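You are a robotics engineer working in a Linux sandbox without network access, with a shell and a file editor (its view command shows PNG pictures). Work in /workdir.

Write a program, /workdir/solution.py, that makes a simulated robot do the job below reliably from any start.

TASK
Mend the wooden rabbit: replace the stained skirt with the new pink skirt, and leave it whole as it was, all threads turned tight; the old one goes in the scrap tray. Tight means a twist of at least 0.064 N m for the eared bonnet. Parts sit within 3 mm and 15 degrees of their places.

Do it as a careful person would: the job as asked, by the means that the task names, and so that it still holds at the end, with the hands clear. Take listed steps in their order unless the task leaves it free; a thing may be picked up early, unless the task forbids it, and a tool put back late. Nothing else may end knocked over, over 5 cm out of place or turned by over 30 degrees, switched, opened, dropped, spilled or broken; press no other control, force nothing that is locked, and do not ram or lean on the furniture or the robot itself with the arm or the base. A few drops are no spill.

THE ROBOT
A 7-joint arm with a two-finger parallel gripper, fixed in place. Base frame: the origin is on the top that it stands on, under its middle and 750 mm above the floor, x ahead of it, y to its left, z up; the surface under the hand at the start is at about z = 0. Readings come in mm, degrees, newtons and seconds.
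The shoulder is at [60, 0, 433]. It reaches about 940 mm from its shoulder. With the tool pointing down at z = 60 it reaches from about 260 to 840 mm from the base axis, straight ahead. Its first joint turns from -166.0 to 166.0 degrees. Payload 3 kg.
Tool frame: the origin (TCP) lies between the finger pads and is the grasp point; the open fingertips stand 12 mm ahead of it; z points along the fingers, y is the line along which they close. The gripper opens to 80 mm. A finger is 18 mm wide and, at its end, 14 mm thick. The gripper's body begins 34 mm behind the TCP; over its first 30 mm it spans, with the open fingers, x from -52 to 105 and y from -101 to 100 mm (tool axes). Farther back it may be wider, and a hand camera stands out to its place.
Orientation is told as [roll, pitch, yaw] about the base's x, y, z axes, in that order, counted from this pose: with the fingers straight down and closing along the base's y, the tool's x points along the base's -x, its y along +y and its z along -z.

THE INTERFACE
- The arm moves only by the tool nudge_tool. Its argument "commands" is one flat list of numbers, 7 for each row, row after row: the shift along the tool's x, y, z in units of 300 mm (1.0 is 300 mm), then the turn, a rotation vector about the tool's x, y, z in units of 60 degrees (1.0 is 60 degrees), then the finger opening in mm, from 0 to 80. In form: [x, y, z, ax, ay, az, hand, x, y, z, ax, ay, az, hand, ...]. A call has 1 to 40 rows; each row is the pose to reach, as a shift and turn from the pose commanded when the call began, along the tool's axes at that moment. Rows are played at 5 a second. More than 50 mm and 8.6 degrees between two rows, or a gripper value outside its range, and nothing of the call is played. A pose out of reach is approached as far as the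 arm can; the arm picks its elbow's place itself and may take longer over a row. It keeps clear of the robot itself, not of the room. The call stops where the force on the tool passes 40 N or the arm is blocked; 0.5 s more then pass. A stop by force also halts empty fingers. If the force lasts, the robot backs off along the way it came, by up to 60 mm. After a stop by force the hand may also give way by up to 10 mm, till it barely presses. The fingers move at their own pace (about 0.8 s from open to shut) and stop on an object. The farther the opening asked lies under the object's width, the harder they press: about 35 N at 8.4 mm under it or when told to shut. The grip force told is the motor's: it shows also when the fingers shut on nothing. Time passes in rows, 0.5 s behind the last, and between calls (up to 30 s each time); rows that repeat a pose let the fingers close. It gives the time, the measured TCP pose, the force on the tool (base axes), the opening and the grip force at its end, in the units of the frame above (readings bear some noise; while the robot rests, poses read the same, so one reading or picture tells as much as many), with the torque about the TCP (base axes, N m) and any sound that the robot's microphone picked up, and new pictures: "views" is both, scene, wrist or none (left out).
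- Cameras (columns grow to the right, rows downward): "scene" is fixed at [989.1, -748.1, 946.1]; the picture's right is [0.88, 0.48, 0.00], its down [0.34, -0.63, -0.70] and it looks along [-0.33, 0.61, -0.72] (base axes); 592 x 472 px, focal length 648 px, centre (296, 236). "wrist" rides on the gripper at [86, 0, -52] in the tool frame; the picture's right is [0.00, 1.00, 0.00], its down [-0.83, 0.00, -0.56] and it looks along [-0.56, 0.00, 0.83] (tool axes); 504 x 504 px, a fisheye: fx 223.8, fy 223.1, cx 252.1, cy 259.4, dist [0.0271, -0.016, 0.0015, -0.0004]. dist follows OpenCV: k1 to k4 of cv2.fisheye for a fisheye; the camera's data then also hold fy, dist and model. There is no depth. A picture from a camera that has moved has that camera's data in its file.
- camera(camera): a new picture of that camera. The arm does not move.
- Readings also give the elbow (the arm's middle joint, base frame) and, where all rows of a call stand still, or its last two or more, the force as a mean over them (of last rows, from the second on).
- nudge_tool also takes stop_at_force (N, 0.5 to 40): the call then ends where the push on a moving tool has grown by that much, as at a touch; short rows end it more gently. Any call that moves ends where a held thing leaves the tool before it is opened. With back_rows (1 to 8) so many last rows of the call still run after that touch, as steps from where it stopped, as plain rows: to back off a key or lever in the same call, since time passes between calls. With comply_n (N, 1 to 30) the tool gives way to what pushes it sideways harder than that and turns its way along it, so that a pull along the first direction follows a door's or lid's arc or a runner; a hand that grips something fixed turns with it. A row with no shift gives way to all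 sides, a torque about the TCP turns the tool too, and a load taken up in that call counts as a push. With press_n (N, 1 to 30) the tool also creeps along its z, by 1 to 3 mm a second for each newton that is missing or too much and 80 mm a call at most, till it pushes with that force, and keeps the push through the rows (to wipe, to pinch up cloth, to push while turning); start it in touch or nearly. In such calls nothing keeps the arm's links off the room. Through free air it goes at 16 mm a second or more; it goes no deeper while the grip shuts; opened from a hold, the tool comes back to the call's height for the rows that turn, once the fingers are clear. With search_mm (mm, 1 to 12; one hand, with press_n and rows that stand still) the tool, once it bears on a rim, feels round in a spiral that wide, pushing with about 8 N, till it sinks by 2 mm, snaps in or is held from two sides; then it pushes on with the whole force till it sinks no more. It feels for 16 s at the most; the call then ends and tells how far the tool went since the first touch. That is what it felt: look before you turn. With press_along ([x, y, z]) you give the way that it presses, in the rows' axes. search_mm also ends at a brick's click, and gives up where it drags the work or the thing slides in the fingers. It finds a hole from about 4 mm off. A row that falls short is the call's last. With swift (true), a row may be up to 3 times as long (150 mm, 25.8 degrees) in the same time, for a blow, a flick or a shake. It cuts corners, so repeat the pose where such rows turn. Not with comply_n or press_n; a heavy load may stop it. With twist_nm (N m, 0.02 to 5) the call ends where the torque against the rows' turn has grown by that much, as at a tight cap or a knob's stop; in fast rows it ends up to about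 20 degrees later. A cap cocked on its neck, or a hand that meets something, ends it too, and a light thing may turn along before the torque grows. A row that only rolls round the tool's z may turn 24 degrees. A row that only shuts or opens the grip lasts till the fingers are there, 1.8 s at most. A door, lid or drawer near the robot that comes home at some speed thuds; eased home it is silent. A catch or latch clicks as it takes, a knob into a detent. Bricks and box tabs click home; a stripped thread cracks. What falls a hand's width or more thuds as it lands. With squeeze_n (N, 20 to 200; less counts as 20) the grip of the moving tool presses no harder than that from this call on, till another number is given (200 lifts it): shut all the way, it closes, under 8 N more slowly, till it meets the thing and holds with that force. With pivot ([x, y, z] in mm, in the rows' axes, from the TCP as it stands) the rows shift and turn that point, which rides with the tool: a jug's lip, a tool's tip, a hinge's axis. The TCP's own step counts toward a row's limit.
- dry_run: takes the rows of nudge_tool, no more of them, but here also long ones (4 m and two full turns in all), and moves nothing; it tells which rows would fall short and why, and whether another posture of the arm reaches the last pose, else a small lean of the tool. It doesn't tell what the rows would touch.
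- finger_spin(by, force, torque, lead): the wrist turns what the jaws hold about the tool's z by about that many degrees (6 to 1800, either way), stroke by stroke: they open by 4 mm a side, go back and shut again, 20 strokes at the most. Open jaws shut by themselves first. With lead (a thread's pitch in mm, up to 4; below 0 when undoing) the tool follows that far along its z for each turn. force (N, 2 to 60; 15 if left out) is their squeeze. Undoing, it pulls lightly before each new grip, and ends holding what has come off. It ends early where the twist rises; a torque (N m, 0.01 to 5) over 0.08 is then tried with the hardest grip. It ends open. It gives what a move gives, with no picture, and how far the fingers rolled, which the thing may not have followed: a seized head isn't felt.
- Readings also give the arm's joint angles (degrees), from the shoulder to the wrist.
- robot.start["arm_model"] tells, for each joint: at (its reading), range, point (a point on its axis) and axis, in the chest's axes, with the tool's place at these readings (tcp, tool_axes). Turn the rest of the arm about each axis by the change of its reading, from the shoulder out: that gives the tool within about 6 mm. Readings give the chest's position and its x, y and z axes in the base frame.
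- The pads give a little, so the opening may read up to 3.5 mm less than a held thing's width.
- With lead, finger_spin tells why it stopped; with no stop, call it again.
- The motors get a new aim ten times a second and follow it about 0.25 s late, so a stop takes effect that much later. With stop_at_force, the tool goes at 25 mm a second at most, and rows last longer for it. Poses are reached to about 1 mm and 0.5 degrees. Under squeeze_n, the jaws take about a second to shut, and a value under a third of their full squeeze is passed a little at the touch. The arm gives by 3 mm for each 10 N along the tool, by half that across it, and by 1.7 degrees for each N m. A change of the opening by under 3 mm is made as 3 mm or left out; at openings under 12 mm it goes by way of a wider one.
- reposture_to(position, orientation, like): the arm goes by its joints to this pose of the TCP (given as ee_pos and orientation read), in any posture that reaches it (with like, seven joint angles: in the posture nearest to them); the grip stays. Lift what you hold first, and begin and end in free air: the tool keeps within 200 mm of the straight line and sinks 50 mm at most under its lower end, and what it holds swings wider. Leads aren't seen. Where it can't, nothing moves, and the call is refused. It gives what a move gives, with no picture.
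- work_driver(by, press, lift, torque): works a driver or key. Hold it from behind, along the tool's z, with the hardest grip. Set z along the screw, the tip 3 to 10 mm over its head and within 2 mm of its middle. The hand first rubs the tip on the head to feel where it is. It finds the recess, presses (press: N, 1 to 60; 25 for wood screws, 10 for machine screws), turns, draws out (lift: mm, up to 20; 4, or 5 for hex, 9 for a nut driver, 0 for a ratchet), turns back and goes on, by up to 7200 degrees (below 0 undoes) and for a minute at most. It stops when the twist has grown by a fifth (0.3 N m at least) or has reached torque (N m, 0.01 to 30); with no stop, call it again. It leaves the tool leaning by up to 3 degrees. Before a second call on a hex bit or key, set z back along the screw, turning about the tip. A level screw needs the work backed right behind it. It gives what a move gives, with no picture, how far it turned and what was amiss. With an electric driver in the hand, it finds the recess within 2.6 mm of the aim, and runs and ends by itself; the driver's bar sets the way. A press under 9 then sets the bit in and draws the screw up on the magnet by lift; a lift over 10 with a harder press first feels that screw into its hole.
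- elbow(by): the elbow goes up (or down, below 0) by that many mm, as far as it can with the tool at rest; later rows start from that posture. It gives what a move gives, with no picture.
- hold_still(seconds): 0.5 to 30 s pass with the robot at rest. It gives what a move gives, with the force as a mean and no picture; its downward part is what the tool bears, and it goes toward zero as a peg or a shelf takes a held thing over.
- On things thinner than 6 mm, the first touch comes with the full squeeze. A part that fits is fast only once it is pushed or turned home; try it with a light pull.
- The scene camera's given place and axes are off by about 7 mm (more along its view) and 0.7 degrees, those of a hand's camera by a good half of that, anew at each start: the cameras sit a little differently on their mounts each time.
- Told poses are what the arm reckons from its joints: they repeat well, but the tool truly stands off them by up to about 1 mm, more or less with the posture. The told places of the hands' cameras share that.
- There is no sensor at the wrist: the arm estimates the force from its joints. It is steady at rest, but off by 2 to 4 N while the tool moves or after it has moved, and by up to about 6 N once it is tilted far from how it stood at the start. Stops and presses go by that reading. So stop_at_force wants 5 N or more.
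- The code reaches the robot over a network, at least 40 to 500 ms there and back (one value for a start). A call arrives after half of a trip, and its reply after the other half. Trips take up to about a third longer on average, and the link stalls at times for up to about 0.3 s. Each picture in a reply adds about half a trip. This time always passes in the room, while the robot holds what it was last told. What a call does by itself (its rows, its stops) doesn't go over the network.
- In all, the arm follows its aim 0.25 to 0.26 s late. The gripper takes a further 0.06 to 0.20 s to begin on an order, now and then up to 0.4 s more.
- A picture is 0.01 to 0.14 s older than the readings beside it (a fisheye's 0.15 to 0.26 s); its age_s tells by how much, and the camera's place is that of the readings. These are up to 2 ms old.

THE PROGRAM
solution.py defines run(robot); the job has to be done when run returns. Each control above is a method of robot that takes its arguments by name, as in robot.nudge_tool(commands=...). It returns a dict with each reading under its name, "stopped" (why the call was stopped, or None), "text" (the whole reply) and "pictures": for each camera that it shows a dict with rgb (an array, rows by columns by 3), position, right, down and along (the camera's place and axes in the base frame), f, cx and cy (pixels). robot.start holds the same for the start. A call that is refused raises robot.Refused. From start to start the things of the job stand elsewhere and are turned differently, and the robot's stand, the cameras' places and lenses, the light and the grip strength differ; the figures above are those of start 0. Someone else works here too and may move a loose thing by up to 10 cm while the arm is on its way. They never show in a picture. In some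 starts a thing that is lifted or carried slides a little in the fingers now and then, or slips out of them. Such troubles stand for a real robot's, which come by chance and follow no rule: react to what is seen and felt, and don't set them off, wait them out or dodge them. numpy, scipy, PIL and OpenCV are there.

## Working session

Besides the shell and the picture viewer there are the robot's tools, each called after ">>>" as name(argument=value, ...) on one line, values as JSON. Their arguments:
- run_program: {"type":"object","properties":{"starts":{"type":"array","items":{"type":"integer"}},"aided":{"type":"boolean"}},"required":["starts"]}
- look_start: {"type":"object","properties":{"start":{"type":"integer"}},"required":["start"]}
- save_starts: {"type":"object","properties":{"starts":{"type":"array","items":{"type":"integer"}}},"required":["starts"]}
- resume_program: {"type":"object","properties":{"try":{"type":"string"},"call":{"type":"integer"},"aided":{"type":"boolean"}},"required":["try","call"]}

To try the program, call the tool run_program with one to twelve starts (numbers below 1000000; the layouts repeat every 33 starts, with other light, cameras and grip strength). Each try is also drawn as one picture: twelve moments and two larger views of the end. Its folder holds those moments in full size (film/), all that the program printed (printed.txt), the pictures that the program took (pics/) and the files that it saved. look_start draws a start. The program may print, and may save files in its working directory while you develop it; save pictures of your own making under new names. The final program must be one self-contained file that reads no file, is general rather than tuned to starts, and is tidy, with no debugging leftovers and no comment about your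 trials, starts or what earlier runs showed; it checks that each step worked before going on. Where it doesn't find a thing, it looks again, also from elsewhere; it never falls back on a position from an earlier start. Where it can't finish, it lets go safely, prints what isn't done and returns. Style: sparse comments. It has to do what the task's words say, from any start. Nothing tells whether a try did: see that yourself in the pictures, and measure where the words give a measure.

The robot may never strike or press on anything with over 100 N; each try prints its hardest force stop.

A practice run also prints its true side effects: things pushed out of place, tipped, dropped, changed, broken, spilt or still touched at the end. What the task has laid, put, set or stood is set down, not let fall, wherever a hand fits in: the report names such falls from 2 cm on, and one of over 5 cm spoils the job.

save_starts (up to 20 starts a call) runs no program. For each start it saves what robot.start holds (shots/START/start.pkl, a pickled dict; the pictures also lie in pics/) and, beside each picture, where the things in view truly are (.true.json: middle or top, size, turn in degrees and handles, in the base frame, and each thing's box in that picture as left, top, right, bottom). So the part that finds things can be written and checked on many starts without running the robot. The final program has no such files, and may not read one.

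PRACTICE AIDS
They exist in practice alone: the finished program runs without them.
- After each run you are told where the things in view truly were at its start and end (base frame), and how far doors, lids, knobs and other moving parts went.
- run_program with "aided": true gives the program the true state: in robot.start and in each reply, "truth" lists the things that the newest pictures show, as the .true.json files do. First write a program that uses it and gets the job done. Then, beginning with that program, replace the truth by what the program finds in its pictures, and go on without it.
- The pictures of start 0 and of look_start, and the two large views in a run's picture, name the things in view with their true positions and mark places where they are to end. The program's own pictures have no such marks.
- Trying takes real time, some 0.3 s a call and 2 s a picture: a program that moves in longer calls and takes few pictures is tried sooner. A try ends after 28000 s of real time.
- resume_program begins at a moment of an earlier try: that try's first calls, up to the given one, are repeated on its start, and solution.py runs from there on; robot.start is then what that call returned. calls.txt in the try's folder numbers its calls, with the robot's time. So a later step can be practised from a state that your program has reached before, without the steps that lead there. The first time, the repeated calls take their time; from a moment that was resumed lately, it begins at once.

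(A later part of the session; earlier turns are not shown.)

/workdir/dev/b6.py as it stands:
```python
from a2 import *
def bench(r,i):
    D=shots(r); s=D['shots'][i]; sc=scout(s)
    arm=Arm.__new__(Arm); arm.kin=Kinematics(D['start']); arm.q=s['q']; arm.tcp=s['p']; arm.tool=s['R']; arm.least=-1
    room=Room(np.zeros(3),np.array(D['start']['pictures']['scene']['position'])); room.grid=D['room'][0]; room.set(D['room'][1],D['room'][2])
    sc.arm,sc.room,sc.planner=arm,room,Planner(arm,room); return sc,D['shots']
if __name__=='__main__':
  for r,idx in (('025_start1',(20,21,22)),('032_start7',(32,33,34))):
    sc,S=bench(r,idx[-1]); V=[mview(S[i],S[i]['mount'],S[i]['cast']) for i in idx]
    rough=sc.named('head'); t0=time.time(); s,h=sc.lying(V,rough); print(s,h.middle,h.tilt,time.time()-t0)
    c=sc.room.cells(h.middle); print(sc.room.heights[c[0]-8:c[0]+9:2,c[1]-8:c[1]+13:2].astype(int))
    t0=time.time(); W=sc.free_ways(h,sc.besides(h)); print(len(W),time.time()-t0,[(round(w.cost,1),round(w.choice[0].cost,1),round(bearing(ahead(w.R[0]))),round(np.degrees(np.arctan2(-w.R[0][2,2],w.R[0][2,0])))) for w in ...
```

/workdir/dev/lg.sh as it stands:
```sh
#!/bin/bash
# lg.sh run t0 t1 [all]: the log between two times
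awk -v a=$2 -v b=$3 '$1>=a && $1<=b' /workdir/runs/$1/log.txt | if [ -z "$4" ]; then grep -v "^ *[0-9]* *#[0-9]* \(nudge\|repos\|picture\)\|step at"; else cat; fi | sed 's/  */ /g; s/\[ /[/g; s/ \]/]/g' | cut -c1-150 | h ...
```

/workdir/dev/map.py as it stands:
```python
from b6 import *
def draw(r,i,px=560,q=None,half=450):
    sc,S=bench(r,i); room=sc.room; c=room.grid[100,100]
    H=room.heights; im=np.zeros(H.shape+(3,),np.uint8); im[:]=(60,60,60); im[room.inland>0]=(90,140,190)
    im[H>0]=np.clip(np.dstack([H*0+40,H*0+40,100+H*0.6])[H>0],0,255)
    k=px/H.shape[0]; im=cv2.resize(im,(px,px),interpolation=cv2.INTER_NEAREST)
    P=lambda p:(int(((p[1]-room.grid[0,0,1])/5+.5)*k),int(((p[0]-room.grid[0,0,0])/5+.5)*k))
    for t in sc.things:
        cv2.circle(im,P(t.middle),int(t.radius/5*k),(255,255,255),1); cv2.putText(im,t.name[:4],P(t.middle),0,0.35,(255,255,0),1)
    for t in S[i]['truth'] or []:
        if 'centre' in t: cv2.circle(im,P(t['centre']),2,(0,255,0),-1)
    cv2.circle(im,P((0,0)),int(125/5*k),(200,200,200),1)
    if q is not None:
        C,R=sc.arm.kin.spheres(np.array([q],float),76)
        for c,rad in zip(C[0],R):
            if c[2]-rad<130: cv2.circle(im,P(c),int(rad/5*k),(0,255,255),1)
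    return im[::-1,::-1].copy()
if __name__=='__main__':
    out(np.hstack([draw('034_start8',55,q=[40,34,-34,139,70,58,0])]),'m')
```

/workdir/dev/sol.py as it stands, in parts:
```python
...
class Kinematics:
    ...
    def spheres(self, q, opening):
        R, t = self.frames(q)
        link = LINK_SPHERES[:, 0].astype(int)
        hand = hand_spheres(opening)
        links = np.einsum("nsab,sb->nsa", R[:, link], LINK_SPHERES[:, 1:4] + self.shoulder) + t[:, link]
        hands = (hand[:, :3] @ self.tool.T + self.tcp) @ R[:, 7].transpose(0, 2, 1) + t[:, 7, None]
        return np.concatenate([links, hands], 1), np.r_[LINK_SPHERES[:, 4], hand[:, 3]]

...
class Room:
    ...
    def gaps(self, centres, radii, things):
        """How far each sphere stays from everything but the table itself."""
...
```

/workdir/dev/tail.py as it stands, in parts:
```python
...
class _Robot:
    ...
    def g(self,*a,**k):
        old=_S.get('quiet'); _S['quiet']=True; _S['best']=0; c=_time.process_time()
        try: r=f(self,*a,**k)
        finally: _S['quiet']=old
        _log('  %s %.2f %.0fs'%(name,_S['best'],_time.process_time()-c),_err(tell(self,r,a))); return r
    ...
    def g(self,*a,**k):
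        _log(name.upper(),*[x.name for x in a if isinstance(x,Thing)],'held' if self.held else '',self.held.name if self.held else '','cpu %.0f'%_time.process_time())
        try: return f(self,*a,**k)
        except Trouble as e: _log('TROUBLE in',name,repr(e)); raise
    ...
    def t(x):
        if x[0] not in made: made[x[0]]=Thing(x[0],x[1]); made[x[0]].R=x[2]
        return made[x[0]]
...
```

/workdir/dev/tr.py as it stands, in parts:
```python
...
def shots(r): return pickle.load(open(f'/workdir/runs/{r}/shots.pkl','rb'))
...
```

```bash
cd /workdir/dev; cat > /tmp/t.py <<'E'
import sys; sys.path.insert(0,'/workdir/dev')
from map import *
print([(i,s['n'],t['centre'][:2]) for i,s in enumerate(shots('035_start0')['shots']) for t in s['truth'] or [] if 'wicker' in t['name'] and 55<i<80])
E
python /tmp/t.py; cd ..; N=300 dev/lg.sh 035_start0 780 828 all | grep "#" | cut -c1-120;  N=300 dev/lg.sh 035_start0 1565 1640 | grep "seated\|INSP" | cut -c1-120
```

```text
[(56, 336, [390.0, 70.0]), (58, 345, [390.0, 70.0]), (61, 365, [390.0, 70.0]), (64, 374, [390.0, 70.0]), (65, 378, [390.0, 70.0]), (67, 386, [390.0, 70.0]), (68, 390, [390.0, 70.0]), (69, 401, [390.0, 70.0]), (70, 404, [390.0, 70.0]), (73, 415, [390.0, 70.0]), (74, 419, [390.0, 70.0]), (75, 423, [390.0, 70.0]), (76, 427, [390.0, 70.0]), (77, 431, [390.0, 70.0]), (78, 439, [384.0, 78.0])]
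 781 #398 nudge 32 f9 [516.0, -118.4, 213.7] F [-1.6, -1.8, 0.4] Tz -0.22 w 65.6 [-50 25 34 123 -8 62 -159] 
 783 #399 repos 0 [532.2, -142.1, 375.9] F [-0.4, -1.5, 0.7] Tz -0.3 w 65.6 [-42 -6 25 134 3 52 -139] 
 784 #401 picture 69
 789 #402 repos 0 [509.2, -100.6, 376.1] F [1.3, -0.9, 1.2] Tz -0.14 w 65.6 [-89 -38 72 137 40 63 17] 
 790 #404 picture 70
 793 #405 repos 0 [444.8, -251.8, 335.9] F [-0.2, -1.3, 1.6] Tz -0.08 w 65.6 [-82 -2 38 137 41 62 50] 
 794 #407 picture 71
 797 #408 repos 0 [485.7, -199.6, 265.8] F [-0.2, -1.9, 1.5] Tz -0.16 w 65.6 [-59 16 28 125 13 66 38] 
 799 #409 repos 0 [492.9, -248.5, 136.8] F [-1.2, -0.8, 1.2] Tz -0.33 w 65.6 [-41 36 11 112 -7 63 5] 
 800 #411 picture 72
 802 #412 repos 0 [523.2, -225.1, 163.1] F [-0.8, -1.5, 0.3] Tz -0.14 w 65.6 [-14 30 -16 119 24 53 42] 
 804 #413 repos 0 [555.2, -42.8, 118.2] F [-1.0, -1.4, 0.7] Tz -0.06 w 65.6 [34 35 -32 132 47 25 82] 
 806 #415 picture 73
 808 #416 repos 0 [506.5, -199.8, 157.3] F [0.0, -0.2, 0.8] Tz -0.29 w 65.6 [8 24 -26 140 30 14 49] 
 810 #417 repos 0 [481.8, -92.0, 121.6] F [-0.8, -2.0, 1.2] Tz 0.02 w 65.6 [2 26 -9 154 10 -14 14] 
 811 #419 picture 74
 814 #420 repos 0 [639.7, -166.0, 234.2] F [-0.2, -1.4, 1.4] Tz 0.05 w 65.6 [-25 22 8 129 -12 11 -51] 
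 816 #421 repos 0 [539.4, -153.9, 97.9] F [0.0, -2.4, 0.6] Tz 0.01 w 65.6 [-56 39 31 129 -52 25 -101] 
 818 #423 picture 75
 825 #424 repos 0 [512.6, -103.4, 149.9] F [-0.9, -2.1, 0.4] Tz -0.31 w 65.6 [-72 45 50 124 -14 55 50] 
 826 #425 nudge 1 [512.6, -103.4, 149.8] F [-0.8, -2.1, 0.4] Tz -0.3 w 75.8 [-72 45 50 124 -14 55 50] 
 827 #427 picture 76
 828 #428 nudge 1 [512.6, -103.4, 149.9] F [-0.9, -2.1, 0.3] Tz -0.29 w 75.8 [-72 45 50 124 -14 55 50] 
 1565 INSPECT cpu 124
 1586 seated 1.45 1s stand at [644 -32 0] err [0.5 -0.2 0.3] f -52 df -1 tilt 0/0
 1586 seated 1.24 1s bodice at [644 -32 71] err [0.2 -1.4 -1.] f -53 df 0 tilt 0/0
 1586 seated 1.43 1s bonnet at [643 -32 161] err [0.3 -0. 0.2] f -12 df 0 tilt 0/0
 1615 INSPECT cpu 129
 1638 seated 1.37 1s stand at [644 -32 1] err [0.4 0.2 1.3] f -61 df -40 tilt 0/0
 1638 seated 1.29 1s bodice at [645 -32 72] err [0.5 -0.2 -0.4] f -62 df 1 tilt 0/0
 1638 seated 1.46 1s bonnet at [644 -32 161] err [0.4 0.5 0.5] f -63 df -1 tilt 0/0
```

```bash
cd /workdir; N=300 dev/lg.sh 035_start12 1005 2330 | grep "seated\|^ *[0-9]* [A-Z]\|check_grip.*\(head\|bodice\)" | grep -v "THREAD\|collar\|RECOVER" | sed 's/ cpu.*//; s/at \[[^]]*\] //; s/ tilt.*//; s/ [0-9]*s / /' | cut -c1-70 | tr '\n' ';' | cut -c1-5000
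```

```text
 1007 PUT_ON held bodice; 1008 check_grip 1.46 bodice err [0.3 -1. 0.4] f 49 df 0; 1024 check_grip 1.30 bodice err [0.4 -0.8 0.3] f 1 df 1; 1031 check_grip 1.38 bodice err [0.1 0.1 0.7] f 1 df 0; 1233 FETCH head; 1260 PUT_ON held head; 1262 check_grip 1.29 head err [1.3 -1. 1.] f -196 df 0; 1288 check_grip 1.16 head err [-1.2 -0.1 0.1] f 2 df 0; 1297 check_grip 1.14 head err [-0.7 0.4 0.7] f 2 df 0; 1346 INSPECT; 1371 seated 1.44 stand err [1.4 -0. 0.4] f 2 df -1; 1371 seated 1.33 bodice err [0.6 -0.3 0.1] f 1 df 0; 1371 seated 1.44 head err [1.4 -0.4 -0.3] f 14 df -1; 1371 TAKE_OFF head; 1405 PUT_ON held head; 1406 check_grip 1.21 head err [1.1 -0.1 0.7] f 14 df 0; 1414 check_grip 1.22 head err [0.3 -0.3 0.3] f 1 df 1; 1422 check_grip 1.24 head err [0.2 0.3 0.] f 1 df 0; 1447 INSPECT; 1472 seated 1.30 stand err [1.6 -0.2 0.3] f 2 df 38; 1472 seated 1.31 bodice err [0.9 -0.2 -0.3] f 1 df 1; 1472 seated 1.42 head err [0.6 -0.3 -0.3] f 2 df -0; 1472 TAKE_OFF head; 1504 PARK held head; 1506 check_grip 1.18 head err [-0.2 -0.1 0.4] f 2 df 1; 1521 check_grip 1.21 head err [0.2 -0.3 1.2] f -74 df 1; 1611 TAKE_OFF bodice; 1642 PUT_ON held bodice; 1643 check_grip 1.35 bodice err [0.7 -0.1 0.8] f 1 df 0; 1655 check_grip 1.35 bodice err [0.4 -0.7 0.9] f 39 df 0; 1662 check_grip 1.42 bodice err [0.8 -0.5 0.6] f 39 df -0; 1762 FETCH head; 1791 PUT_ON held head; 1792 check_grip 1.15 head err [0.8 -0.8 0.6] f -75 df 2; 1810 check_grip 1.27 head err [-0.3 0.4 0.4] f 36 df -0; 1819 check_grip 1.30 head err [0.5 -0.1 0.5] f 38 df 0; 1842 INSPECT; 1863 seated 1.38 stand err [1.3 -0.1 0.2] f 2 df -1; 1863 seated 1.31 bodice err [0.6 0.1 0.2] f 39 df -1; 1863 seated 1.41 head err [0.4 -0.3 -0.] f 39 df 0; 1863 TAKE_OFF head; 1888 TROUBLE in take_off Slip('the part slipped in the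 fingers'); 1894 FIND head; 1910 seated 1.38 head err [0.6 -0.4 -0.6] f 42 df -1; 1910 TAKE_OFF head; 1941 PARK held head; 1942 check_grip 1.24 head err [0.4 -0.1 0.3] f 42 df 1; 1961 check_grip 1.19 head err [-0. -0.2 0.5] f -60 df 2; 2048 TAKE_OFF bodice; 2085 PUT_ON held bodice; 2086 check_grip 1.40 bodice err [0.6 -0.7 0.] f 38 df -0; 2100 check_grip 1.34 bodice err [0.2 -0.5 0.6] f 1 df 0; 2107 check_grip 1.38 bodice err [0.1 -0.1 0.6] f 1 df -0; 2213 FETCH head; 2243 PUT_ON held head; 2244 check_grip 1.14 head err [0.2 -0.2 0.3] f -60 df 2; 2259 check_grip 1.19 head err [-0.6 0.3 0.6] f -1 df 1; 2268 check_grip 1.18 head err [0.1 0. 0.4] f 1 df 0; 2298 INSPECT; 2323 seated 1.38 stand err [1.5 -0.3 0.2] f 2 df -1; 2323 seated 1.27 bodice err [1.3 -0.4 -1.1] f 1 df -0; 2323 seated 1.42 head err [0.5 0. -0.4] f 2 df -1; 2323 TIME CAP; 2323 END;
```

```bash
cd /workdir/dev; cat > /tmp/t.py <<'E'
import sys; sys.path.insert(0,'/workdir/dev')
from map import *
r='035_start0'; sc,S=bench(r,77); ims=[]
for q in ([-62,60,38,116,-21,46,50],[-66,53,43,120,-18,50,50]):
    C,R=sc.arm.kin.spheres(np.array([q],float),76); g=sc.room.gaps(C[0],R,[])
    for k in np.argsort(g[4:])[:3]+4: print(k,C[0][k],R[k],round(g[k]))
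ims.append(draw(r,77,px=700,q=[-62,60,38,116,-21,46,50])[150:600,100:600]); ims+=[cv2.resize(S[i]['pictures']['wrist']['rgb'][...,::-1],(450,450)) for i in (77,70)]
out(np.hstack(ims),'m')
E
python /tmp/t.py
```

```text
44 [552.13 -77.54  23.57] 11.0 21
41 [ 472.83 -120.11   23.31] 11.0 25
37 [494.3  -65.59 131.  ] 21.0 25
44 [552.85 -79.03  80.72] 11.0 26
41 [ 473.73 -121.93   80.34] 11.0 30
45 [558.43 -85.24  92.13] 12.0 32
```

View /workdir/view/m.png

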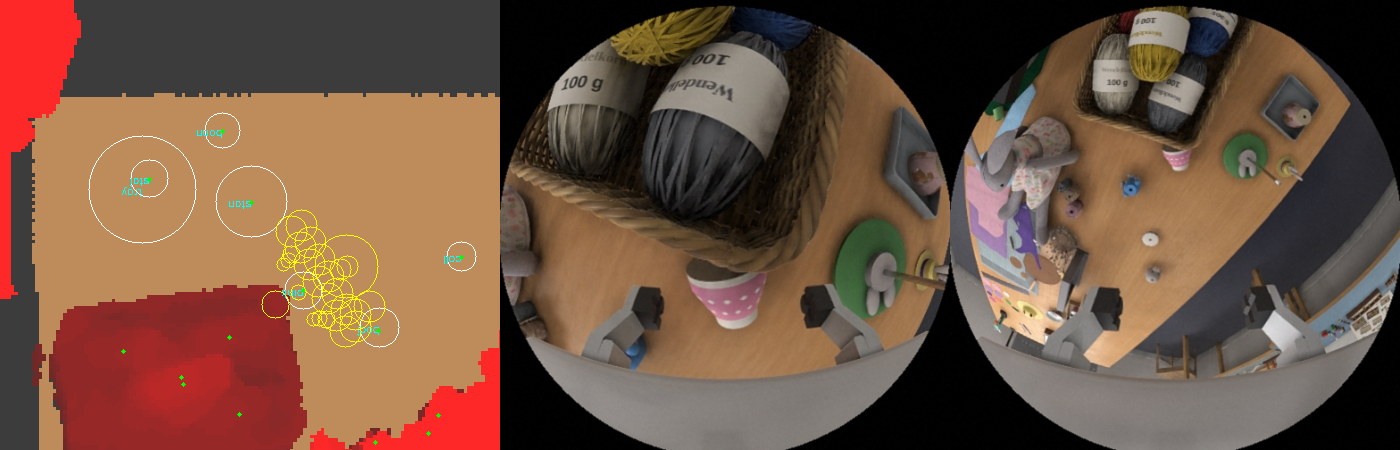

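```bash
cd /workdir; wc -l src/*; cat src/00_head* src/10_kin* src/12_shapes*
```

```text
   56 src/00_head.py
  102 src/10_kin.py
  124 src/12_shapes.py
   83 src/15_view.py
  231 src/17_fit.py
  163 src/20_arm.py
   96 src/30_room.py
  115 src/40_plan.py
  131 src/50_ways.py
  149 src/60_bench.py
  248 src/70_look.py
  349 src/80_job.py
 1847 total
"""Mend the wooden rabbit: take it apart, swap the stained skirt for the pink one, rebuild it."""
import copy
from contextlib import suppress
from dataclasses import dataclass, replace
from itertools import product

import cv2
import numpy as np
from scipy import ndimage
from scipy.spatial.transform import Rotation

UP = np.array([0.0, 0.0, 1.0])
DOWN = np.diag([-1.0, 1.0, -1.0])
CAMERA = np.array([86.0, 0, -52])
CAMERA_AXES = np.array([[0, 1, 0], [-0.828, 0, -0.561], [-0.561, 0, 0.828]])


class Trouble(Exception):
    """A step that did not work out."""


def unit(v):
    return v / np.maximum(np.linalg.norm(v, axis=-1, keepdims=True), 1e-9)


def wrap(angle, period=360):
    return (angle + period / 2) % period - period / 2


def ray(heading):
    h = np.radians(heading)
    return np.stack([np.cos(h), np.sin(h), 0 * h], -1)


def bearing(v):
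    return np.degrees(np.arctan2(v[1], v[0]))


def at(p, z):
    return np.array([p[0], p[1], z], float)


def turn(rotvec):
    return Rotation.from_rotvec(rotvec, degrees=True).as_matrix()


def rotvec(R):
    return Rotation.from_matrix(R).as_rotvec(degrees=True)


def aim(heading, dip):
    """Tool axes for fingers that point along a heading, dip degrees below level, camera on top."""
    u, d = ray(heading), np.radians(dip)
    z = u * np.cos(d) - UP * np.sin(d)
    x = u * np.sin(d) + UP * np.cos(d)
    return np.stack([x, np.cross(z, x), z], -1)


# ---------------------------------------------------------------- the arm's shape and reach

# Spheres (joints before it, x, y, z, radius) with the arm straight up, from the shoulder.
LINK_SPHERES = np.array([
    (0, -30, 0, -270, 95), (0, 0, 0, -170, 70), (1, 0, -30, -80, 65), (1, 0, -65, 0, 65),
    (2, 0, 65, 0, 65), (2, 0, 25, 90, 65), (2, 0, 0, 170, 62), (3, 20, 15, 240, 62),
    (3, 82, 55, 316, 58), (4, 82, -55, 316, 58), (4, 20, -15, 390, 60), (5, 0, 0, 470, 60),
    (5, 0, 40, 530, 50), (5, 0, 75, 590, 38), (5, 0, 80, 640, 42), (5, 0, 80, 700, 52),
    (6, 0, 0, 700, 54), (6, -45, 0, 700, 52), (6, -88, 0, 660, 50), (6, -88, 0, 715, 50),
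    (7, -88, 0, 775, 47)], float)
PALM_SPHERES = np.array(
    [(0, y, z, 24) for y in np.linspace(-82, 82, 7) for z in (-54, -82)]
    + [(-41, 0, -57, 17), (-41, 0, -76, 17), (93, 0, -63, 21), (60, 0, -82, 12),
       (-14, -66, -116, 24), (14, -66, -116, 24)], float)


def hand_spheres(opening):
    half = opening / 2
    fingers = [(0, s * (half + y), z, r) for s in (-1, 1) for y, z, r in ((7, 3, 11), (9, -11, 12), (15, -25, 13))]
    return np.vstack([PALM_SPHERES, fingers])


class Kinematics:
    """Works on many postures at once; angles in degrees."""

    def __init__(self, start):
        model = start["arm_model"]
        axes, origin = np.array(start["chest axes"]).T, np.array(start["chest position"])
        self.limits = np.array(model["range"])
        self.points = np.array(model["point"]) @ axes.T + origin
        self.axes = unit(np.array(model["axis"]) @ axes.T)
        self.tcp, self.tool = axes @ model["tcp"] + origin, axes @ np.array(model["tool_axes"]).T
        tcp, tool, points, axes = self.forward(-np.array([model["at"]]))
        self.tcp, self.tool, self.points, self.axes = tcp[0], tool[0], points[0], axes[0]
        self.shoulder = self.points[1]

    def frames(self, q):
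        R, t = [np.tile(np.eye(3), (len(q), 1, 1))], [np.zeros((len(q), 3))]
        for axis, point, angle in zip(self.axes, self.points, np.radians(q).T):
            K = np.cross(np.eye(3), axis)
            Q = np.eye(3) + np.sin(angle)[:, None, None] * K + (1 - np.cos(angle))[:, None, None] * (K @ K)
            R.append(R[-1] @ Q)
            t.append(t[-1] + (R[-2] - R[-1]) @ point)
        return np.stack(R, 1), np.stack(t, 1)

    def forward(self, q):
        R, t = self.frames(q)
        points = np.einsum("njab,jb->nja", R[:, :7], self.points) + t[:, :7]
        axes = np.einsum("njab,jb->nja", R[:, :7], self.axes)
        return R[:, 7] @ self.tcp + t[:, 7], R[:, 7] @ self.tool, points, axes

    def margin(self, q):
        return np.minimum(q - self.limits[:, 0], self.limits[:, 1] - q).min(-1)

    def inverse(self, p, R, q, steps=12, settle=0):
        """Postures near q that reach the poses; the first `settle` steps also seek the middle of the ranges."""
        q = np.array(q, float)
        low, high = self.limits.T
        for i in range(settle + steps + 1):
            tcp, tool, points, axes = self.forward(q)
            miss = np.hstack([(p - tcp) / 300, np.radians(rotvec(R @ tool.transpose(0, 2, 1)))])
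            if i == settle + steps:
                return q, np.linalg.norm(miss, axis=1) < 0.004
            J = np.concatenate([np.cross(axes, tcp[:, None] - points) / 300, axes], 2)
            Jt = J.transpose(0, 2, 1)
            away = 1.2 * (np.exp((low - q) / 4) - np.exp((q - high) / 4)) * (i < settle + steps - 3)
            if i < settle:
                away = 0.6 * (np.exp((low - q) / 18) - np.exp((q - high) / 18))
                away[:, 2] -= q[:, 2] / 900
            rest = miss[..., None] - Jt @ away[..., None]
            step = (J @ np.linalg.solve(Jt @ J + 5e-4 * np.eye(6), rest))[..., 0] + away
            step *= np.minimum(1, 0.4 / np.maximum(np.abs(step).max(1, keepdims=True), 1e-9))
            q += np.degrees(step)
            if i < settle / 2:
                q[:, 6] = wrap(q[:, 6] - self.limits[6].mean()) + self.limits[6].mean()
                q[:, :6] = np.clip(q[:, :6], low[:6], high[:6])
            else:
                q = np.clip(q, low, high)

    def seeds(self, p):
        """A few first guesses for each place: elbow above, swung to either side, and wrist flipped."""
        shapes = np.array([(0, 30, 0, 120, 0, 45, 0), (-25, 50, 15, 110, 90, 70, 25), (25, 50, -15, 110, -90, 70, -25),
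                           (-60, 50, 50, 150, 60, 100, -60), (60, 50, -50, 150, -60, 100, -30),
                           (-45, 15, 55, 150, 150, -20, -45), (45, 15, -55, 150, -150, -20, -45)], float)
        q = np.tile(shapes, (len(p), 1, 1))
        q[..., 0] += bearing((p - self.shoulder).T)[:, None]
        return np.clip(q, *self.limits.T)

    def spheres(self, q, opening):
        R, t = self.frames(q)
        link = LINK_SPHERES[:, 0].astype(int)
        hand = hand_spheres(opening)
        links = np.einsum("nsab,sb->nsa", R[:, link], LINK_SPHERES[:, 1:4] + self.shoulder) + t[:, link]
        hands = (hand[:, :3] @ self.tool.T + self.tcp) @ R[:, 7].transpose(0, 2, 1) + t[:, 7, None]
        return np.concatenate([links, hands], 1), np.r_[LINK_SPHERES[:, 4], hand[:, 3]]

    @staticmethod
    def self_gap(centres, radii):
        gaps = np.linalg.norm(centres[:, :7, None] - centres[:, None, 13:], axis=-1)
        return (gaps - radii[:7, None] - radii[13:]).min((1, 2))


# ---------------------------------------------------------------- the things of the job

TABLE, GREEN, GREY, WHITE, PINK, BLUE, YELLOW, STAINED, BEIGE, SLATE, PURPLE, DARK, STEEL = range(13)
# Logarithms of red to green, of blue to green, and of the brightness to the table's.
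TONES = {TABLE: (0.26, -0.37, 0), GREEN: (-0.39, -0.44, -0.45), GREY: (0.05, -0.04, 0), WHITE: (0.02, -0.05, 0.4),
         PINK: (0.39, 0.1, 0), BLUE: (-0.42, 0.3, -0.1), YELLOW: (0.1, -0.44, 0), STAINED: (0.19, -0.06, -0.2),
         BEIGE: (0.07, -0.16, 0), SLATE: (-0.04, 0.02, -0.35)}


def drum(colour, low, high, foot, top=None):
    flare = 0 if top is None else top - foot
    return colour, low * UP, np.diag([1.0, 1, high - low]), (foot ** 2, 2 * foot * flare, flare ** 2), (0, 1)


def blob(colour, centre, radii, spin=(0, 0, 0), span=(-1, 1)):
    return colour, np.array(centre, float), turn(spin) * radii, (1, 0, -1), span


def pair(colour, centre, radii, spin=(0, 0, 0)):
    return [blob(colour, np.multiply(centre, (1, s, 1)), radii, np.multiply(spin, (s, 1, s))) for s in (1, -1)]


def slat(centre, radii, spin):
    return SLATE, np.array(centre, float), turn(spin) * radii, (1, 0, 0), (-1, 1)


def bore(height):
    return drum(DARK, -0.05, height + 0.05, 3.4)


def skirt(cloth, band):
    return [drum(cloth, 0, 14, 28), drum(cloth, 14, 38.3, 28, 20.1), drum(band, 38.3, 50, 17.4), bore(50)]


# Solids in each thing's own axes: x to its front, z up from the middle of its foot.
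SHAPES = {
    "stand": [drum(GREEN, 0, 9.2, 52), drum(GREY, 9, 22, 18.6), *pair(GREY, (25.5, 11.8, 16.8), (18.2, 8.4, 5)),
              drum(STEEL, 22, 169.3, 3), drum(STEEL, 169.3, 171, 3, 2.2)],
    "stained skirt": skirt(STAINED, BEIGE),
    "pink skirt": skirt(PINK, WHITE),
    "bodice": [drum(BLUE, 0, 26.8, 16, 17.8), drum(BLUE, 26.8, 38, 17.8, 12.6), bore(38),
               *pair(BLUE, (0, 19.6, 28.2), (6.6, 5.9, 7)),
               *pair(GREY, (6, 21.2, 20.2), (4.8, 4.3, 13.5), (0, -31, 0)),
               *pair(GREY, (16.8, 14.9, 11.6), (10.4, 5.3, 3.5), (0, 0, -36))],
    "collar": [drum(WHITE, 0, 10, 21.2), bore(10)],
    "head": [blob(GREY, (0, 0, 20.45), (22.6, 22.6, 24), span=(-0.852, 0.815)), bore(40),
             blob(WHITE, (17.9, 0, 15.6), (12.5, 11.8, 9.2)), blob(PINK, (29.3, 0, 15), (2.3, 3, 2.5)),
             *pair(DARK, (18.4, 9.4, 27.7), (2.6, 2.6, 2.6))],
    "ball": [blob(GREY, (0, 0, 20), (22.9, 22.9, 22.9))],
    "bonnet": [drum(YELLOW, 0, 3.1, 27), drum(PURPLE, 3.1, 7.9, 15.6), drum(YELLOW, 7.9, 17.4, 14.8),
               drum(YELLOW, 17.4, 21.5, 14.8, 11.9), *pair(GREY, (0, 9.4, 42), (3.6, 6.9, 24.7), (-9, 0, 0)),
               *pair(PINK, (2.1, 9.7, 43.7), (2, 4.3, 18), (-9, 0, 0))],
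    "tray": [slat((0, 0, 2), (2, 50, 59), (0, 90, 0)),
             *(slat((0, y, 11), (12, 2.5, 59), (0, 90, 0)) for y in (-48.5, 48.5)),
             *(slat((x, 0, 11), (2.5, 12, 49), (90, 0, 0)) for x in (-58.5, 58.5))],
}
SIZES = {"stand": (52, 171), "stained skirt": (28, 50), "pink skirt": (28, 50), "bodice": (29, 38),
         "collar": (22, 10), "head": (31, 40), "ball": (31, 40), "bonnet": (27, 66), "tray": (78, 22)}
# How far each part leans when it lies on its side.
LYING = {"stained skirt": (90, 107), "pink skirt": (90, 107), "bodice": (35, 65, 90, 115, 145), "collar": (90,),
         "head": (90,), "bonnet": (113,)}
ROUND = ("stained skirt", "pink skirt", "collar")


def surface(shape):
    rings = [(ray(np.arange(0, 360, 20)) * np.sqrt(max(a + b * z + c * z * z, 0)) + z * UP) @ axes.T + centre
             for _, centre, axes, (a, b, c), span in shape for z in np.linspace(*span, 7)]
    return np.vstack(rings)


SURFACES = {name: surface(shape) for name, shape in SHAPES.items()}


class Thing:
    def __init__(self, name, p, facing=0):
        self.name, self.shape = name, SHAPES[name]
        self.radius, self.height = SIZES[name]
        self.colour = self.shape[0][0]
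        self.reach = np.hypot(self.radius, self.height / 2) + 1
        self.p, self.R = np.array(p, float), turn(facing * UP)

    @property
    def middle(self):
        return self.p + self.R[:, 2] * self.height / 2

    @property
    def facing(self):
        return bearing(self.R[:, 0])

    @property
    def tilt(self):
        return float(np.degrees(np.arccos(np.clip(self.R[2, 2], -1, 1))))

    def cage(self):
        ring = ray(np.arange(0, 360, 30)) * self.radius
        return np.vstack([ring, ring + self.height * UP]) @ self.R.T + self.p

    def footprint(self, points):
        """How far beside the thing the points lie."""
        x, y, _ = np.moveaxis((points - self.middle) @ turn(self.facing * UP), -1, 0)
        return np.maximum(np.abs(x) - 60, np.abs(y) - 50) if self.name == "tray" else np.hypot(x, y) - self.radius

    def distance(self, points):
        x, y, z = np.moveaxis((points - self.p) @ self.R, -1, 0)
        if self.name == "tray":
            return np.hypot(np.abs(np.maximum(np.abs(x) - 58.5, np.abs(y) - 48.5)), np.maximum(z - 20.5, 0)) - 1.5
        bulk = [(52, 10), (42, 22), (3, 171)] if self.name == "stand" else [(self.radius, self.height)]
        return np.min([np.hypot(np.maximum(np.hypot(x, y) - radius, 0), np.maximum(np.maximum(z - height, -z), 0))
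                       for radius, height in bulk], 0)

    def shift(self, by, spin=np.eye(3), pivot=0):
        self.p, self.R = spin @ (self.p - pivot) + pivot + by, spin @ self.R
        return self

    def copy(self):
        return copy.copy(self)

    def resting(self, place, R):
        """A copy with the axes R, its middle over the place and its lowest point at the place's height."""
        thing = self.copy()
        thing.p, thing.R = place - at(R[:, 2] * self.height / 2, (SURFACES[self.name] @ R[2]).min()), R
        return thing
```

```bash
cd /workdir; cat src/15_view* src/17_fit*
```

```text
# ---------------------------------------------------------------- pictures

def colour_cast(picture):
    """The tint of the bright, nearly grey pixels."""
    pixels = cv2.resize(picture["rgb"], None, fx=0.25, fy=0.25, interpolation=cv2.INTER_AREA).reshape(-1, 3)
    pixels = pixels[(pixels.max(1) < 245) & (pixels.min(1) > 20)].astype(float)
    tints, tint = np.log(pixels / pixels[:, 1:2]), np.zeros(3)
    for width in (0.2, 0.15, 0.1, 0.07, 0.05):
        weights = np.exp(-((tints - tint) ** 2).sum(1) / width ** 2 / 2) * pixels[:, 1] ** 3
        tint = weights @ tints / weights.sum()
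    return np.exp(tint)


class View:
    """A picture with its camera. A mount corrects the camera's place and turn, in its own axes."""

    def __init__(self, picture, cast, mount=np.zeros(6), opening=80):
        self.picture, self.opening, self.dist = picture, opening, picture.get("dist")
        self.centre = np.array([picture["cx"], picture["cy"]])
        self.focal = np.array([picture["f"], picture.get("fy", picture["f"])])
        self.rgb = (picture["rgb"] / cast).astype(np.float32)
        red, green, blue = np.moveaxis(cv2.GaussianBlur(self.rgb, (0, 0), 0.7) + 8, -1, 0)
        self.tone = np.log(np.dstack([red / green, blue / green, (red + green + blue) / 3]))
        wood = np.linalg.norm(self.tone[..., :2] - TONES[TABLE][:2], axis=-1) < 0.08
        light = np.median(self.tone[wood, 2]) if wood.sum() > 2000 else np.log(115)
        self.tone[..., 2] -= light
        self.contrast = self.rgb @ np.float32([[0.8, 0.5, 0.25], [-0.8, 0.5, 0.25], [0, -1, 0.25]]) * float(115 / np.exp(light))
        self.likenesses = {}
        self.remount(mount)

    def remount(self, mount):
        axes = Rotation.from_matrix([self.picture[key] for key in ("right", "down", "along")]).as_matrix()
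        self.origin, self.axes = self.picture["position"] + mount[:3] @ axes, turn(mount[3:]) @ axes
        self.open = np.ones(self.rgb.shape[:2], np.float32)
        if self.dist is not None:
            pixels = np.dstack(np.indices(self.open.shape)[::-1])
            x, y, z = np.moveaxis(self.rays(pixels) @ axes.T @ CAMERA_AXES, -1, 0)
            lens = CAMERA + mount[:3] @ CAMERA_AXES
            depth = (8 - lens[0]) / np.minimum(x, -1e-3)
            ahead, aside = lens[2] + z * depth, np.abs(lens[1] + y * depth) - self.opening / 2
            finger = (ahead < 16) & (aside > -7) & (aside < 20 - np.minimum(ahead, 0))
            self.open *= ~finger & (ahead > -27) & (np.linalg.norm(pixels - self.centre, axis=-1) < 243)

    def stretch(self, angle):
        return np.polyval([*self.dist[::-1], 1], angle ** 2)

    def project(self, points, mount=None):
        d = (points - self.origin) @ self.axes.T
        if mount is not None:
            d = (d - mount[:3]) @ turn(mount[3:]).T
        if self.dist is None:
            return d[..., :2] / np.maximum(d[..., 2:], 1e-3) * self.focal + self.centre
        side = np.hypot(d[..., :1], d[..., 1:2]) + 1e-9
        angle = np.minimum(np.arctan2(side, d[..., 2:]), 1.5)
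        return d[..., :2] * (angle * self.stretch(angle) / side) * self.focal + self.centre

    def rays(self, pixels):
        xy = (pixels - self.centre) / self.focal
        if self.dist is None:
            return unit(np.concatenate([xy, np.ones_like(xy[..., :1])], -1)) @ self.axes
        bent = angle = np.linalg.norm(xy, axis=-1, keepdims=True)
        for _ in range(3):
            angle = bent / self.stretch(angle)
        return np.concatenate([unit(xy) * np.sin(angle), np.cos(angle)], -1) @ self.axes

    def likeness(self, colour):
        if colour not in self.likenesses:
            spread = 0.045 + 0.13 * np.abs(TONES[colour][:2]), 0.8 if colour in (TABLE, SLATE) else 0.35
            off = (self.tone - np.float32(TONES[colour])) / np.hstack(spread).astype(np.float32)
            self.likenesses[colour] = np.exp(-(off ** 2).sum(-1) / 2)
        return self.likenesses[colour]

    def sample(self, image, points):
        """The image's values at the points, and whether the points are in sight."""
        pixels = self.project(points)
        seen = lookup(self.open, pixels)
        return lookup(image, pixels), seen > 0.99


def lookup(image, pixels, method=cv2.INTER_LINEAR):
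    return cv2.remap(image, pixels.astype(np.float32), None, method)


# ---------------------------------------------------------------- matching shapes to pictures

MOUNT_PLAY = np.array([4, 4, 4, 0.5, 0.5, 0.5])


def hit(solid, origin, rays):
    """How far each ray goes to a solid x² + y² <= a + bz + cz², low <= z <= high."""
    _, centre, axes, (a, b, c), (low, high) = solid
    inverse = np.linalg.inv(axes)
    (ox, oy, oz), (dx, dy, dz) = inverse @ (origin - centre), inverse @ rays.T
    A, B = dx * dx + dy * dy - c * dz * dz, ox * dx + oy * dy - (c * oz + b / 2) * dz
    C = ox * ox + oy * oy - a - b * oz - c * oz * oz
    with np.errstate(invalid="ignore", divide="ignore"):
        side, cap = (-B - np.sqrt(B * B - A * C)) / A, (np.where(dz < 0, high, low) - oz) / dz
        z = oz + side * dz
        depth = np.where((A * cap + 2 * B) * cap + C <= 0, cap, np.where((z >= low) & (z <= high), side, np.inf))
    return np.where(depth > 0, depth, np.inf)


class Sketch:
    """How the things should look in a view; `others` only hide them."""

    def __init__(self, view, things, others=(), size=170):
        corners = view.project(np.vstack([thing.cage() for thing in things]))
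        low, high = np.maximum(corners.min(0) - 5, 0), np.minimum(corners.max(0) + 5, view.rgb.shape[1::-1])
        high = np.maximum(high, low + 5)
        self.step = np.sqrt(np.prod(high - low)) / size
        self.pixels = np.stack(np.meshgrid(*(np.arange(a, b, self.step) for a, b in zip(low, high))), -1)
        self.view, self.rays, self.middle = view, view.rays(self.pixels), things[0].middle
        self.depth = np.full(self.rays.shape[:2], np.inf)
        self.colour, self.owner, self.solid = np.full((3, *self.depth.shape), -1)
        for i, thing in enumerate([*things, *others]):
            sight = thing.middle - view.origin
            near = self.rays @ sight > np.sqrt(max(sight @ sight - thing.reach ** 2, 0))
            if near.any():
                origin, rays = (view.origin - thing.p) @ thing.R, self.rays[near] @ thing.R
                depths = np.array([hit(solid, origin, rays) for solid in thing.shape])
                front = depths.min(0) < self.depth[near]
                near[near] = front
                self.depth[near], self.owner[near] = depths.min(0)[front], i
                self.solid[near] = depths.argmin(0)[front]
                self.colour[near] = np.array([solid[0] for solid in thing.shape])[depths.argmin(0)[front]]
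        self.open = lookup(view.open, self.pixels) > 0.99
        self.mine = (self.owner >= 0) & (self.owner < len(things))

    def patches(self):
        """Sample points for each colour of the things, and for the table round them."""
        reach = np.linalg.norm(self.middle - self.view.origin) / self.view.focal[0] * self.step
        rim = (self.owner < 0) & (ndimage.distance_transform_edt(~self.mine) * reach < 9)
        depth = np.where(rim, self.view.origin[2] / np.maximum(-self.rays[..., 2], 0.1), self.depth)
        for colour in TONES:
            patch = rim if colour == TABLE else self.mine & (self.colour == colour)
            if patch.sum() > 4:
                points = self.view.origin + self.rays[patch] * depth[patch][:, None]
                yield colour, np.sqrt(len(points)), points[::len(points) // 70 + 1]

    def outline(self):
        """Points where a colour ends: their places, outward normals in the picture, and owners."""
        found, cross = [], cv2.getStructuringElement(cv2.MORPH_CROSS, (3, 3))
        for colour in np.unique(self.colour[self.mine]):
            patch = (self.colour == colour) & self.mine
            beside = cv2.erode(np.where(self.colour == colour, 1e6, np.minimum(self.depth, 1e5)), cross)
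            edge = patch & (beside < 1e6) & (beside > self.depth - 1.5) & self.open
            slope = np.gradient(cv2.GaussianBlur(patch.astype(np.float32), (0, 0), 1.5))
            normal = -unit(np.stack(slope[::-1], -1)[edge])
            pixels = self.pixels[edge] + normal * np.abs(normal).max(1, keepdims=True) * self.step / 2
            places = self.view.origin + self.view.rays(pixels) * self.depth[edge][:, None]
            found.append((places, normal, self.owner[edge]))
        return [np.concatenate(column) for column in zip(*found)] or [np.zeros((0, 3)), np.zeros((0, 2)), np.zeros(0, int)]


def nearest_edges(view, pixels, normals, window):
    """For each pixel, how far along its normal the picture has an edge, and how clear that is."""
    steps = np.arange(-window - 1, window + 1.01, 0.5)
    lines = pixels[:, None] + steps[:, None] * normals[:, None]
    profile = sum(lookup(view.contrast, lines + s * normals[:, None, ::-1] * (1, -1), cv2.INTER_CUBIC) for s in (-1, 0, 1)) / 3
    slope = np.linalg.norm(profile[:, 2:] - profile[:, :-2], axis=-1)
    before, middle, after = slope[:, :-2], slope[:, 1:-1], slope[:, 2:]
    peaks = middle * (middle >= before) * (middle > after)
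    best = np.arange(len(pixels)), (peaks * np.exp(-(steps[2:-2] / window) ** 2)).argmax(1)
    fine = (after[best] - before[best]) / np.maximum(4 * (2 * middle[best] - before[best] - after[best]), 1e-6)
    return steps[2:-2][best[1]] + np.clip(fine, -0.25, 0.25), np.clip(peaks[best] / 12 - 0.2, 0, 1)


def fit(views, groups, play, others=(), mount=None, windows=(5, 3, 2), frame=np.eye(3)):
    """Moves each group of things, as one body, until its outline lies on the edges in the views.

    `play` is how freely a group may shift and turn along the frame's axes. A given camera mount is corrected too.
    Tells for each group which share of its outline was found."""
    things = [thing for group in groups for thing in group]
    member = np.repeat(np.arange(len(groups)), [len(group) for group in groups])
    spread = np.r_[np.tile(play, len(groups)), MOUNT_PLAY * (mount is not None)].reshape(-1, 6)
    free, total = spread > 0, np.zeros_like(spread)
    for window in windows:
        pivots = np.array([group[0].middle for group in groups])
        marks = []
        for view in views:
            for i, group in enumerate(groups):
                places, normals, _ = Sketch(view, group, [*others, *(t for t, k in zip(things, member) if k != i)]).outline()
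                if len(places):
                    pixels = view.project(places)
                    offsets, weights = nearest_edges(view, pixels, normals, window)
                    marks.append((view, i, places - pivots[i], normals, (pixels * normals).sum(1) + offsets, weights))
        if not marks:
            return np.zeros(len(groups))

        def misses(x):
            change = np.zeros_like(spread)
            change[free] = x * spread[free]
            change[:-1] = (change[:-1].reshape(-1, 3) @ frame.T).reshape(-1, 6)
            return change, [
                (view.project(arms @ turn(change[i, 3:]).T + pivots[i] + change[i, :3], change[-1]) * normals).sum(1) - goal
                for view, i, arms, normals, goal, _ in marks]

        weights = np.concatenate([mark[-1] for mark in marks])
        x = np.zeros(free.sum())
        errors = np.concatenate(misses(x)[1])
        J = np.stack([np.concatenate(misses(0.01 * e)[1]) - errors for e in np.eye(len(x))], 1) / 0.01
        for scale in np.array([1, 0.5, 0.25, 0.2, 0.2]) * window:
            Jw = J.T * weights / (1 + ((errors + J @ x) / scale) ** 2) ** 2 / 4
            x = -np.linalg.solve(Jw @ J + np.eye(len(x)), Jw @ errors + total[free])
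        total[free] += x
        change, errors = misses(x)
        for thing, i in zip(things, member):
            thing.shift(change[i, :3], turn(change[i, 3:]), pivots[i])
        if mount is not None:
            mount += change[-1]
            for view in views:
                view.remount(mount)
    hits = [[(np.abs(e) < 1) & (mark[-1] > 0.2) for e, mark in zip(errors, marks) if mark[1] == i] for i in range(len(groups))]
    return np.array([np.concatenate(h).mean() if h else 0 for h in hits])


def resemblance(views, group, others=(), shifts=np.zeros((1, 3)), rim=True, bulk=0):
    """How well the colours in the views agree with the group, for each shift of it; 0 to 1.

    With `bulk`, any colour but the table's counts that much for the group."""
    score, seen, full = np.zeros(len(shifts)), np.zeros(len(shifts)), 1e-6
    for view in views:
        patches = [patch for patch in Sketch(view, group, others, size=55).patches() if rim or patch[0] != TABLE]
        for colour, weight, points in patches:
            image = view.likeness(colour)
            if bulk and colour != TABLE:
                image = (1 - bulk) * image + bulk * (1 - view.likeness(TABLE))
            values, visible = view.sample(image, points + shifts[:, None])
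            weight = weight / sum(patch[1] for patch in patches)
            score += weight * (values * visible).mean(1)
            seen += weight * visible.mean(1)
            full += weight
    return score / np.maximum(seen, 0.5 * min(full, 1) + 1e-6)


def square(half, step):
    side = np.arange(-half, half + step / 2, step)
    return np.stack(np.meshgrid(side, side, [0.0], indexing="ij"), -1)[:, :, 0]


def sightings(views, thing, centre, reach, count):
    """The places where the table shows most of the thing's main colour."""
    grid = square(reach, 5) + at(centre, min(thing.height / 3, 15) if thing.name != "stand" else 5)
    values, seen = np.moveaxis([view.sample(view.likeness(thing.colour), grid) for view in views], 1, 0)
    share = (values * seen).sum(0) / np.maximum(seen.sum(0), 0.6 * len(views))
    share = ndimage.gaussian_filter(share, thing.radius / 12) - 0.5 * ndimage.gaussian_filter(share, thing.radius / 4)
    peaks = (share == ndimage.maximum_filter(share, 9)) & (share > 0.02)
    return [at(p, thing.p[2]) for p in grid[peaks][np.argsort(-share[peaks])[:count]]]


def search(views, group, centre, reach, others=(), count=6):
    """Moves an upright group to where it is most like the views; tells how like."""
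    lead = group[0]

    def trial(p, spin, half, step):
        moved = [thing.copy().shift(at(p - lead.p, 0), turn(spin * UP), lead.p) for thing in group]
        shifts = square(half, step).reshape(-1, 3)
        scores = resemblance(views, moved, others, shifts)
        return scores.max(), tuple(moved[0].p + shifts[scores.argmax()]), spin

    spins = range(0, 180, 15) if lead.name == "tray" else [0] if lead.name in ROUND else range(0, 360, 20)
    rough = range(0, 180, 45) if lead.name == "tray" else [0]
    trials = [trial(p, spin, 24, 4) for p in sightings(views, lead, centre, reach, count) for spin in rough]
    if not trials:
        return 0
    score, p, spin = max(trial(np.array(max(trials)[1]), spin, 12, 2) for spin in spins)
    by, pivot = at(p - lead.p, 0), lead.p
    for thing in group:
        thing.shift(by, turn(spin * UP), pivot)
    return score


def attitudes(part, tilts, step):
    """Axes for a part that leans by one of the tilts, in every direction and with every side down."""
    for tilt in tilts:
        level = tilt in (0, 180)
        rolls = [0] if level or part.name in ROUND else range(0, 360, 180 if part.name == "bonnet" else step)
        headings = [0] if level and part.name in ROUND else range(0, 360, step // (1 + (len(rolls) < 3)))
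        for heading, roll in product(headings, rolls):
            yield Rotation.from_euler("ZYZ", (heading, tilt, roll), degrees=True).as_matrix()


def likest(views, part, places, axes, others, half, step):
    """The part resting near each of the places with each of the axes; the one most like the views first."""
    shifts, trials = square(half, step).reshape(-1, 3), []
    for place, R in product(places, axes):
        trial = part.resting(place, R)
        scores = resemblance(views, [trial], others, shifts, bulk=0.5)
        trials.append((scores.max(), trial.shift(shifts[scores.argmax()])))
    return [trial for _, trial in sorted(trials, key=lambda pair: -pair[0])]


def head_attitudes(views, middle, count=5):
    """Axes for a head at this middle, with scores, by where its dark bore and eyes and its muzzle show."""
    axes = Rotation.random(30000, random_state=0).as_matrix()
    scores = np.zeros(len(axes))
    for view in views:
        light, scale = view.tone[..., 2], view.focal[0] / np.linalg.norm(middle - view.origin)
        dark = np.clip((cv2.GaussianBlur(light, (0, 0), 6 * scale) - cv2.GaussianBlur(light, (0, 0), 1.5 * scale)) / 0.4, 0, 1)
        for mark in np.array([(0, 0, -20), (0, 0, 20), (19.5, 10, 8), (19.5, -10, 8)]):
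            points = middle + axes @ mark
            values, seen = view.sample(dark, points[None])
            front = (unit(points - middle) * unit(view.origin - points)).sum(1)
            scores += seen[0] * np.clip(4 * front - 1.2, 0, 1) * (values[0] - 0.3)
        grey = np.maximum(view.likeness(GREY), view.likeness(WHITE)) - view.likeness(TABLE)
        for mark in np.array([(27, 4, -4), (27, -4, -4), (26, 0, -8), (27, 0, 0)]):
            values, seen = view.sample(grey, (middle + axes @ mark)[None])
            scores += 0.2 * seen[0] * values[0] * (np.linalg.norm(np.cross(axes @ mark, unit(middle - view.origin)), axis=1) > 24)
    for _ in range(count):
        best = scores.argmax()
        yield scores[best], axes[best]
        scores[(axes * axes[best]).sum((1, 2)) > 2.6] = -np.inf
```

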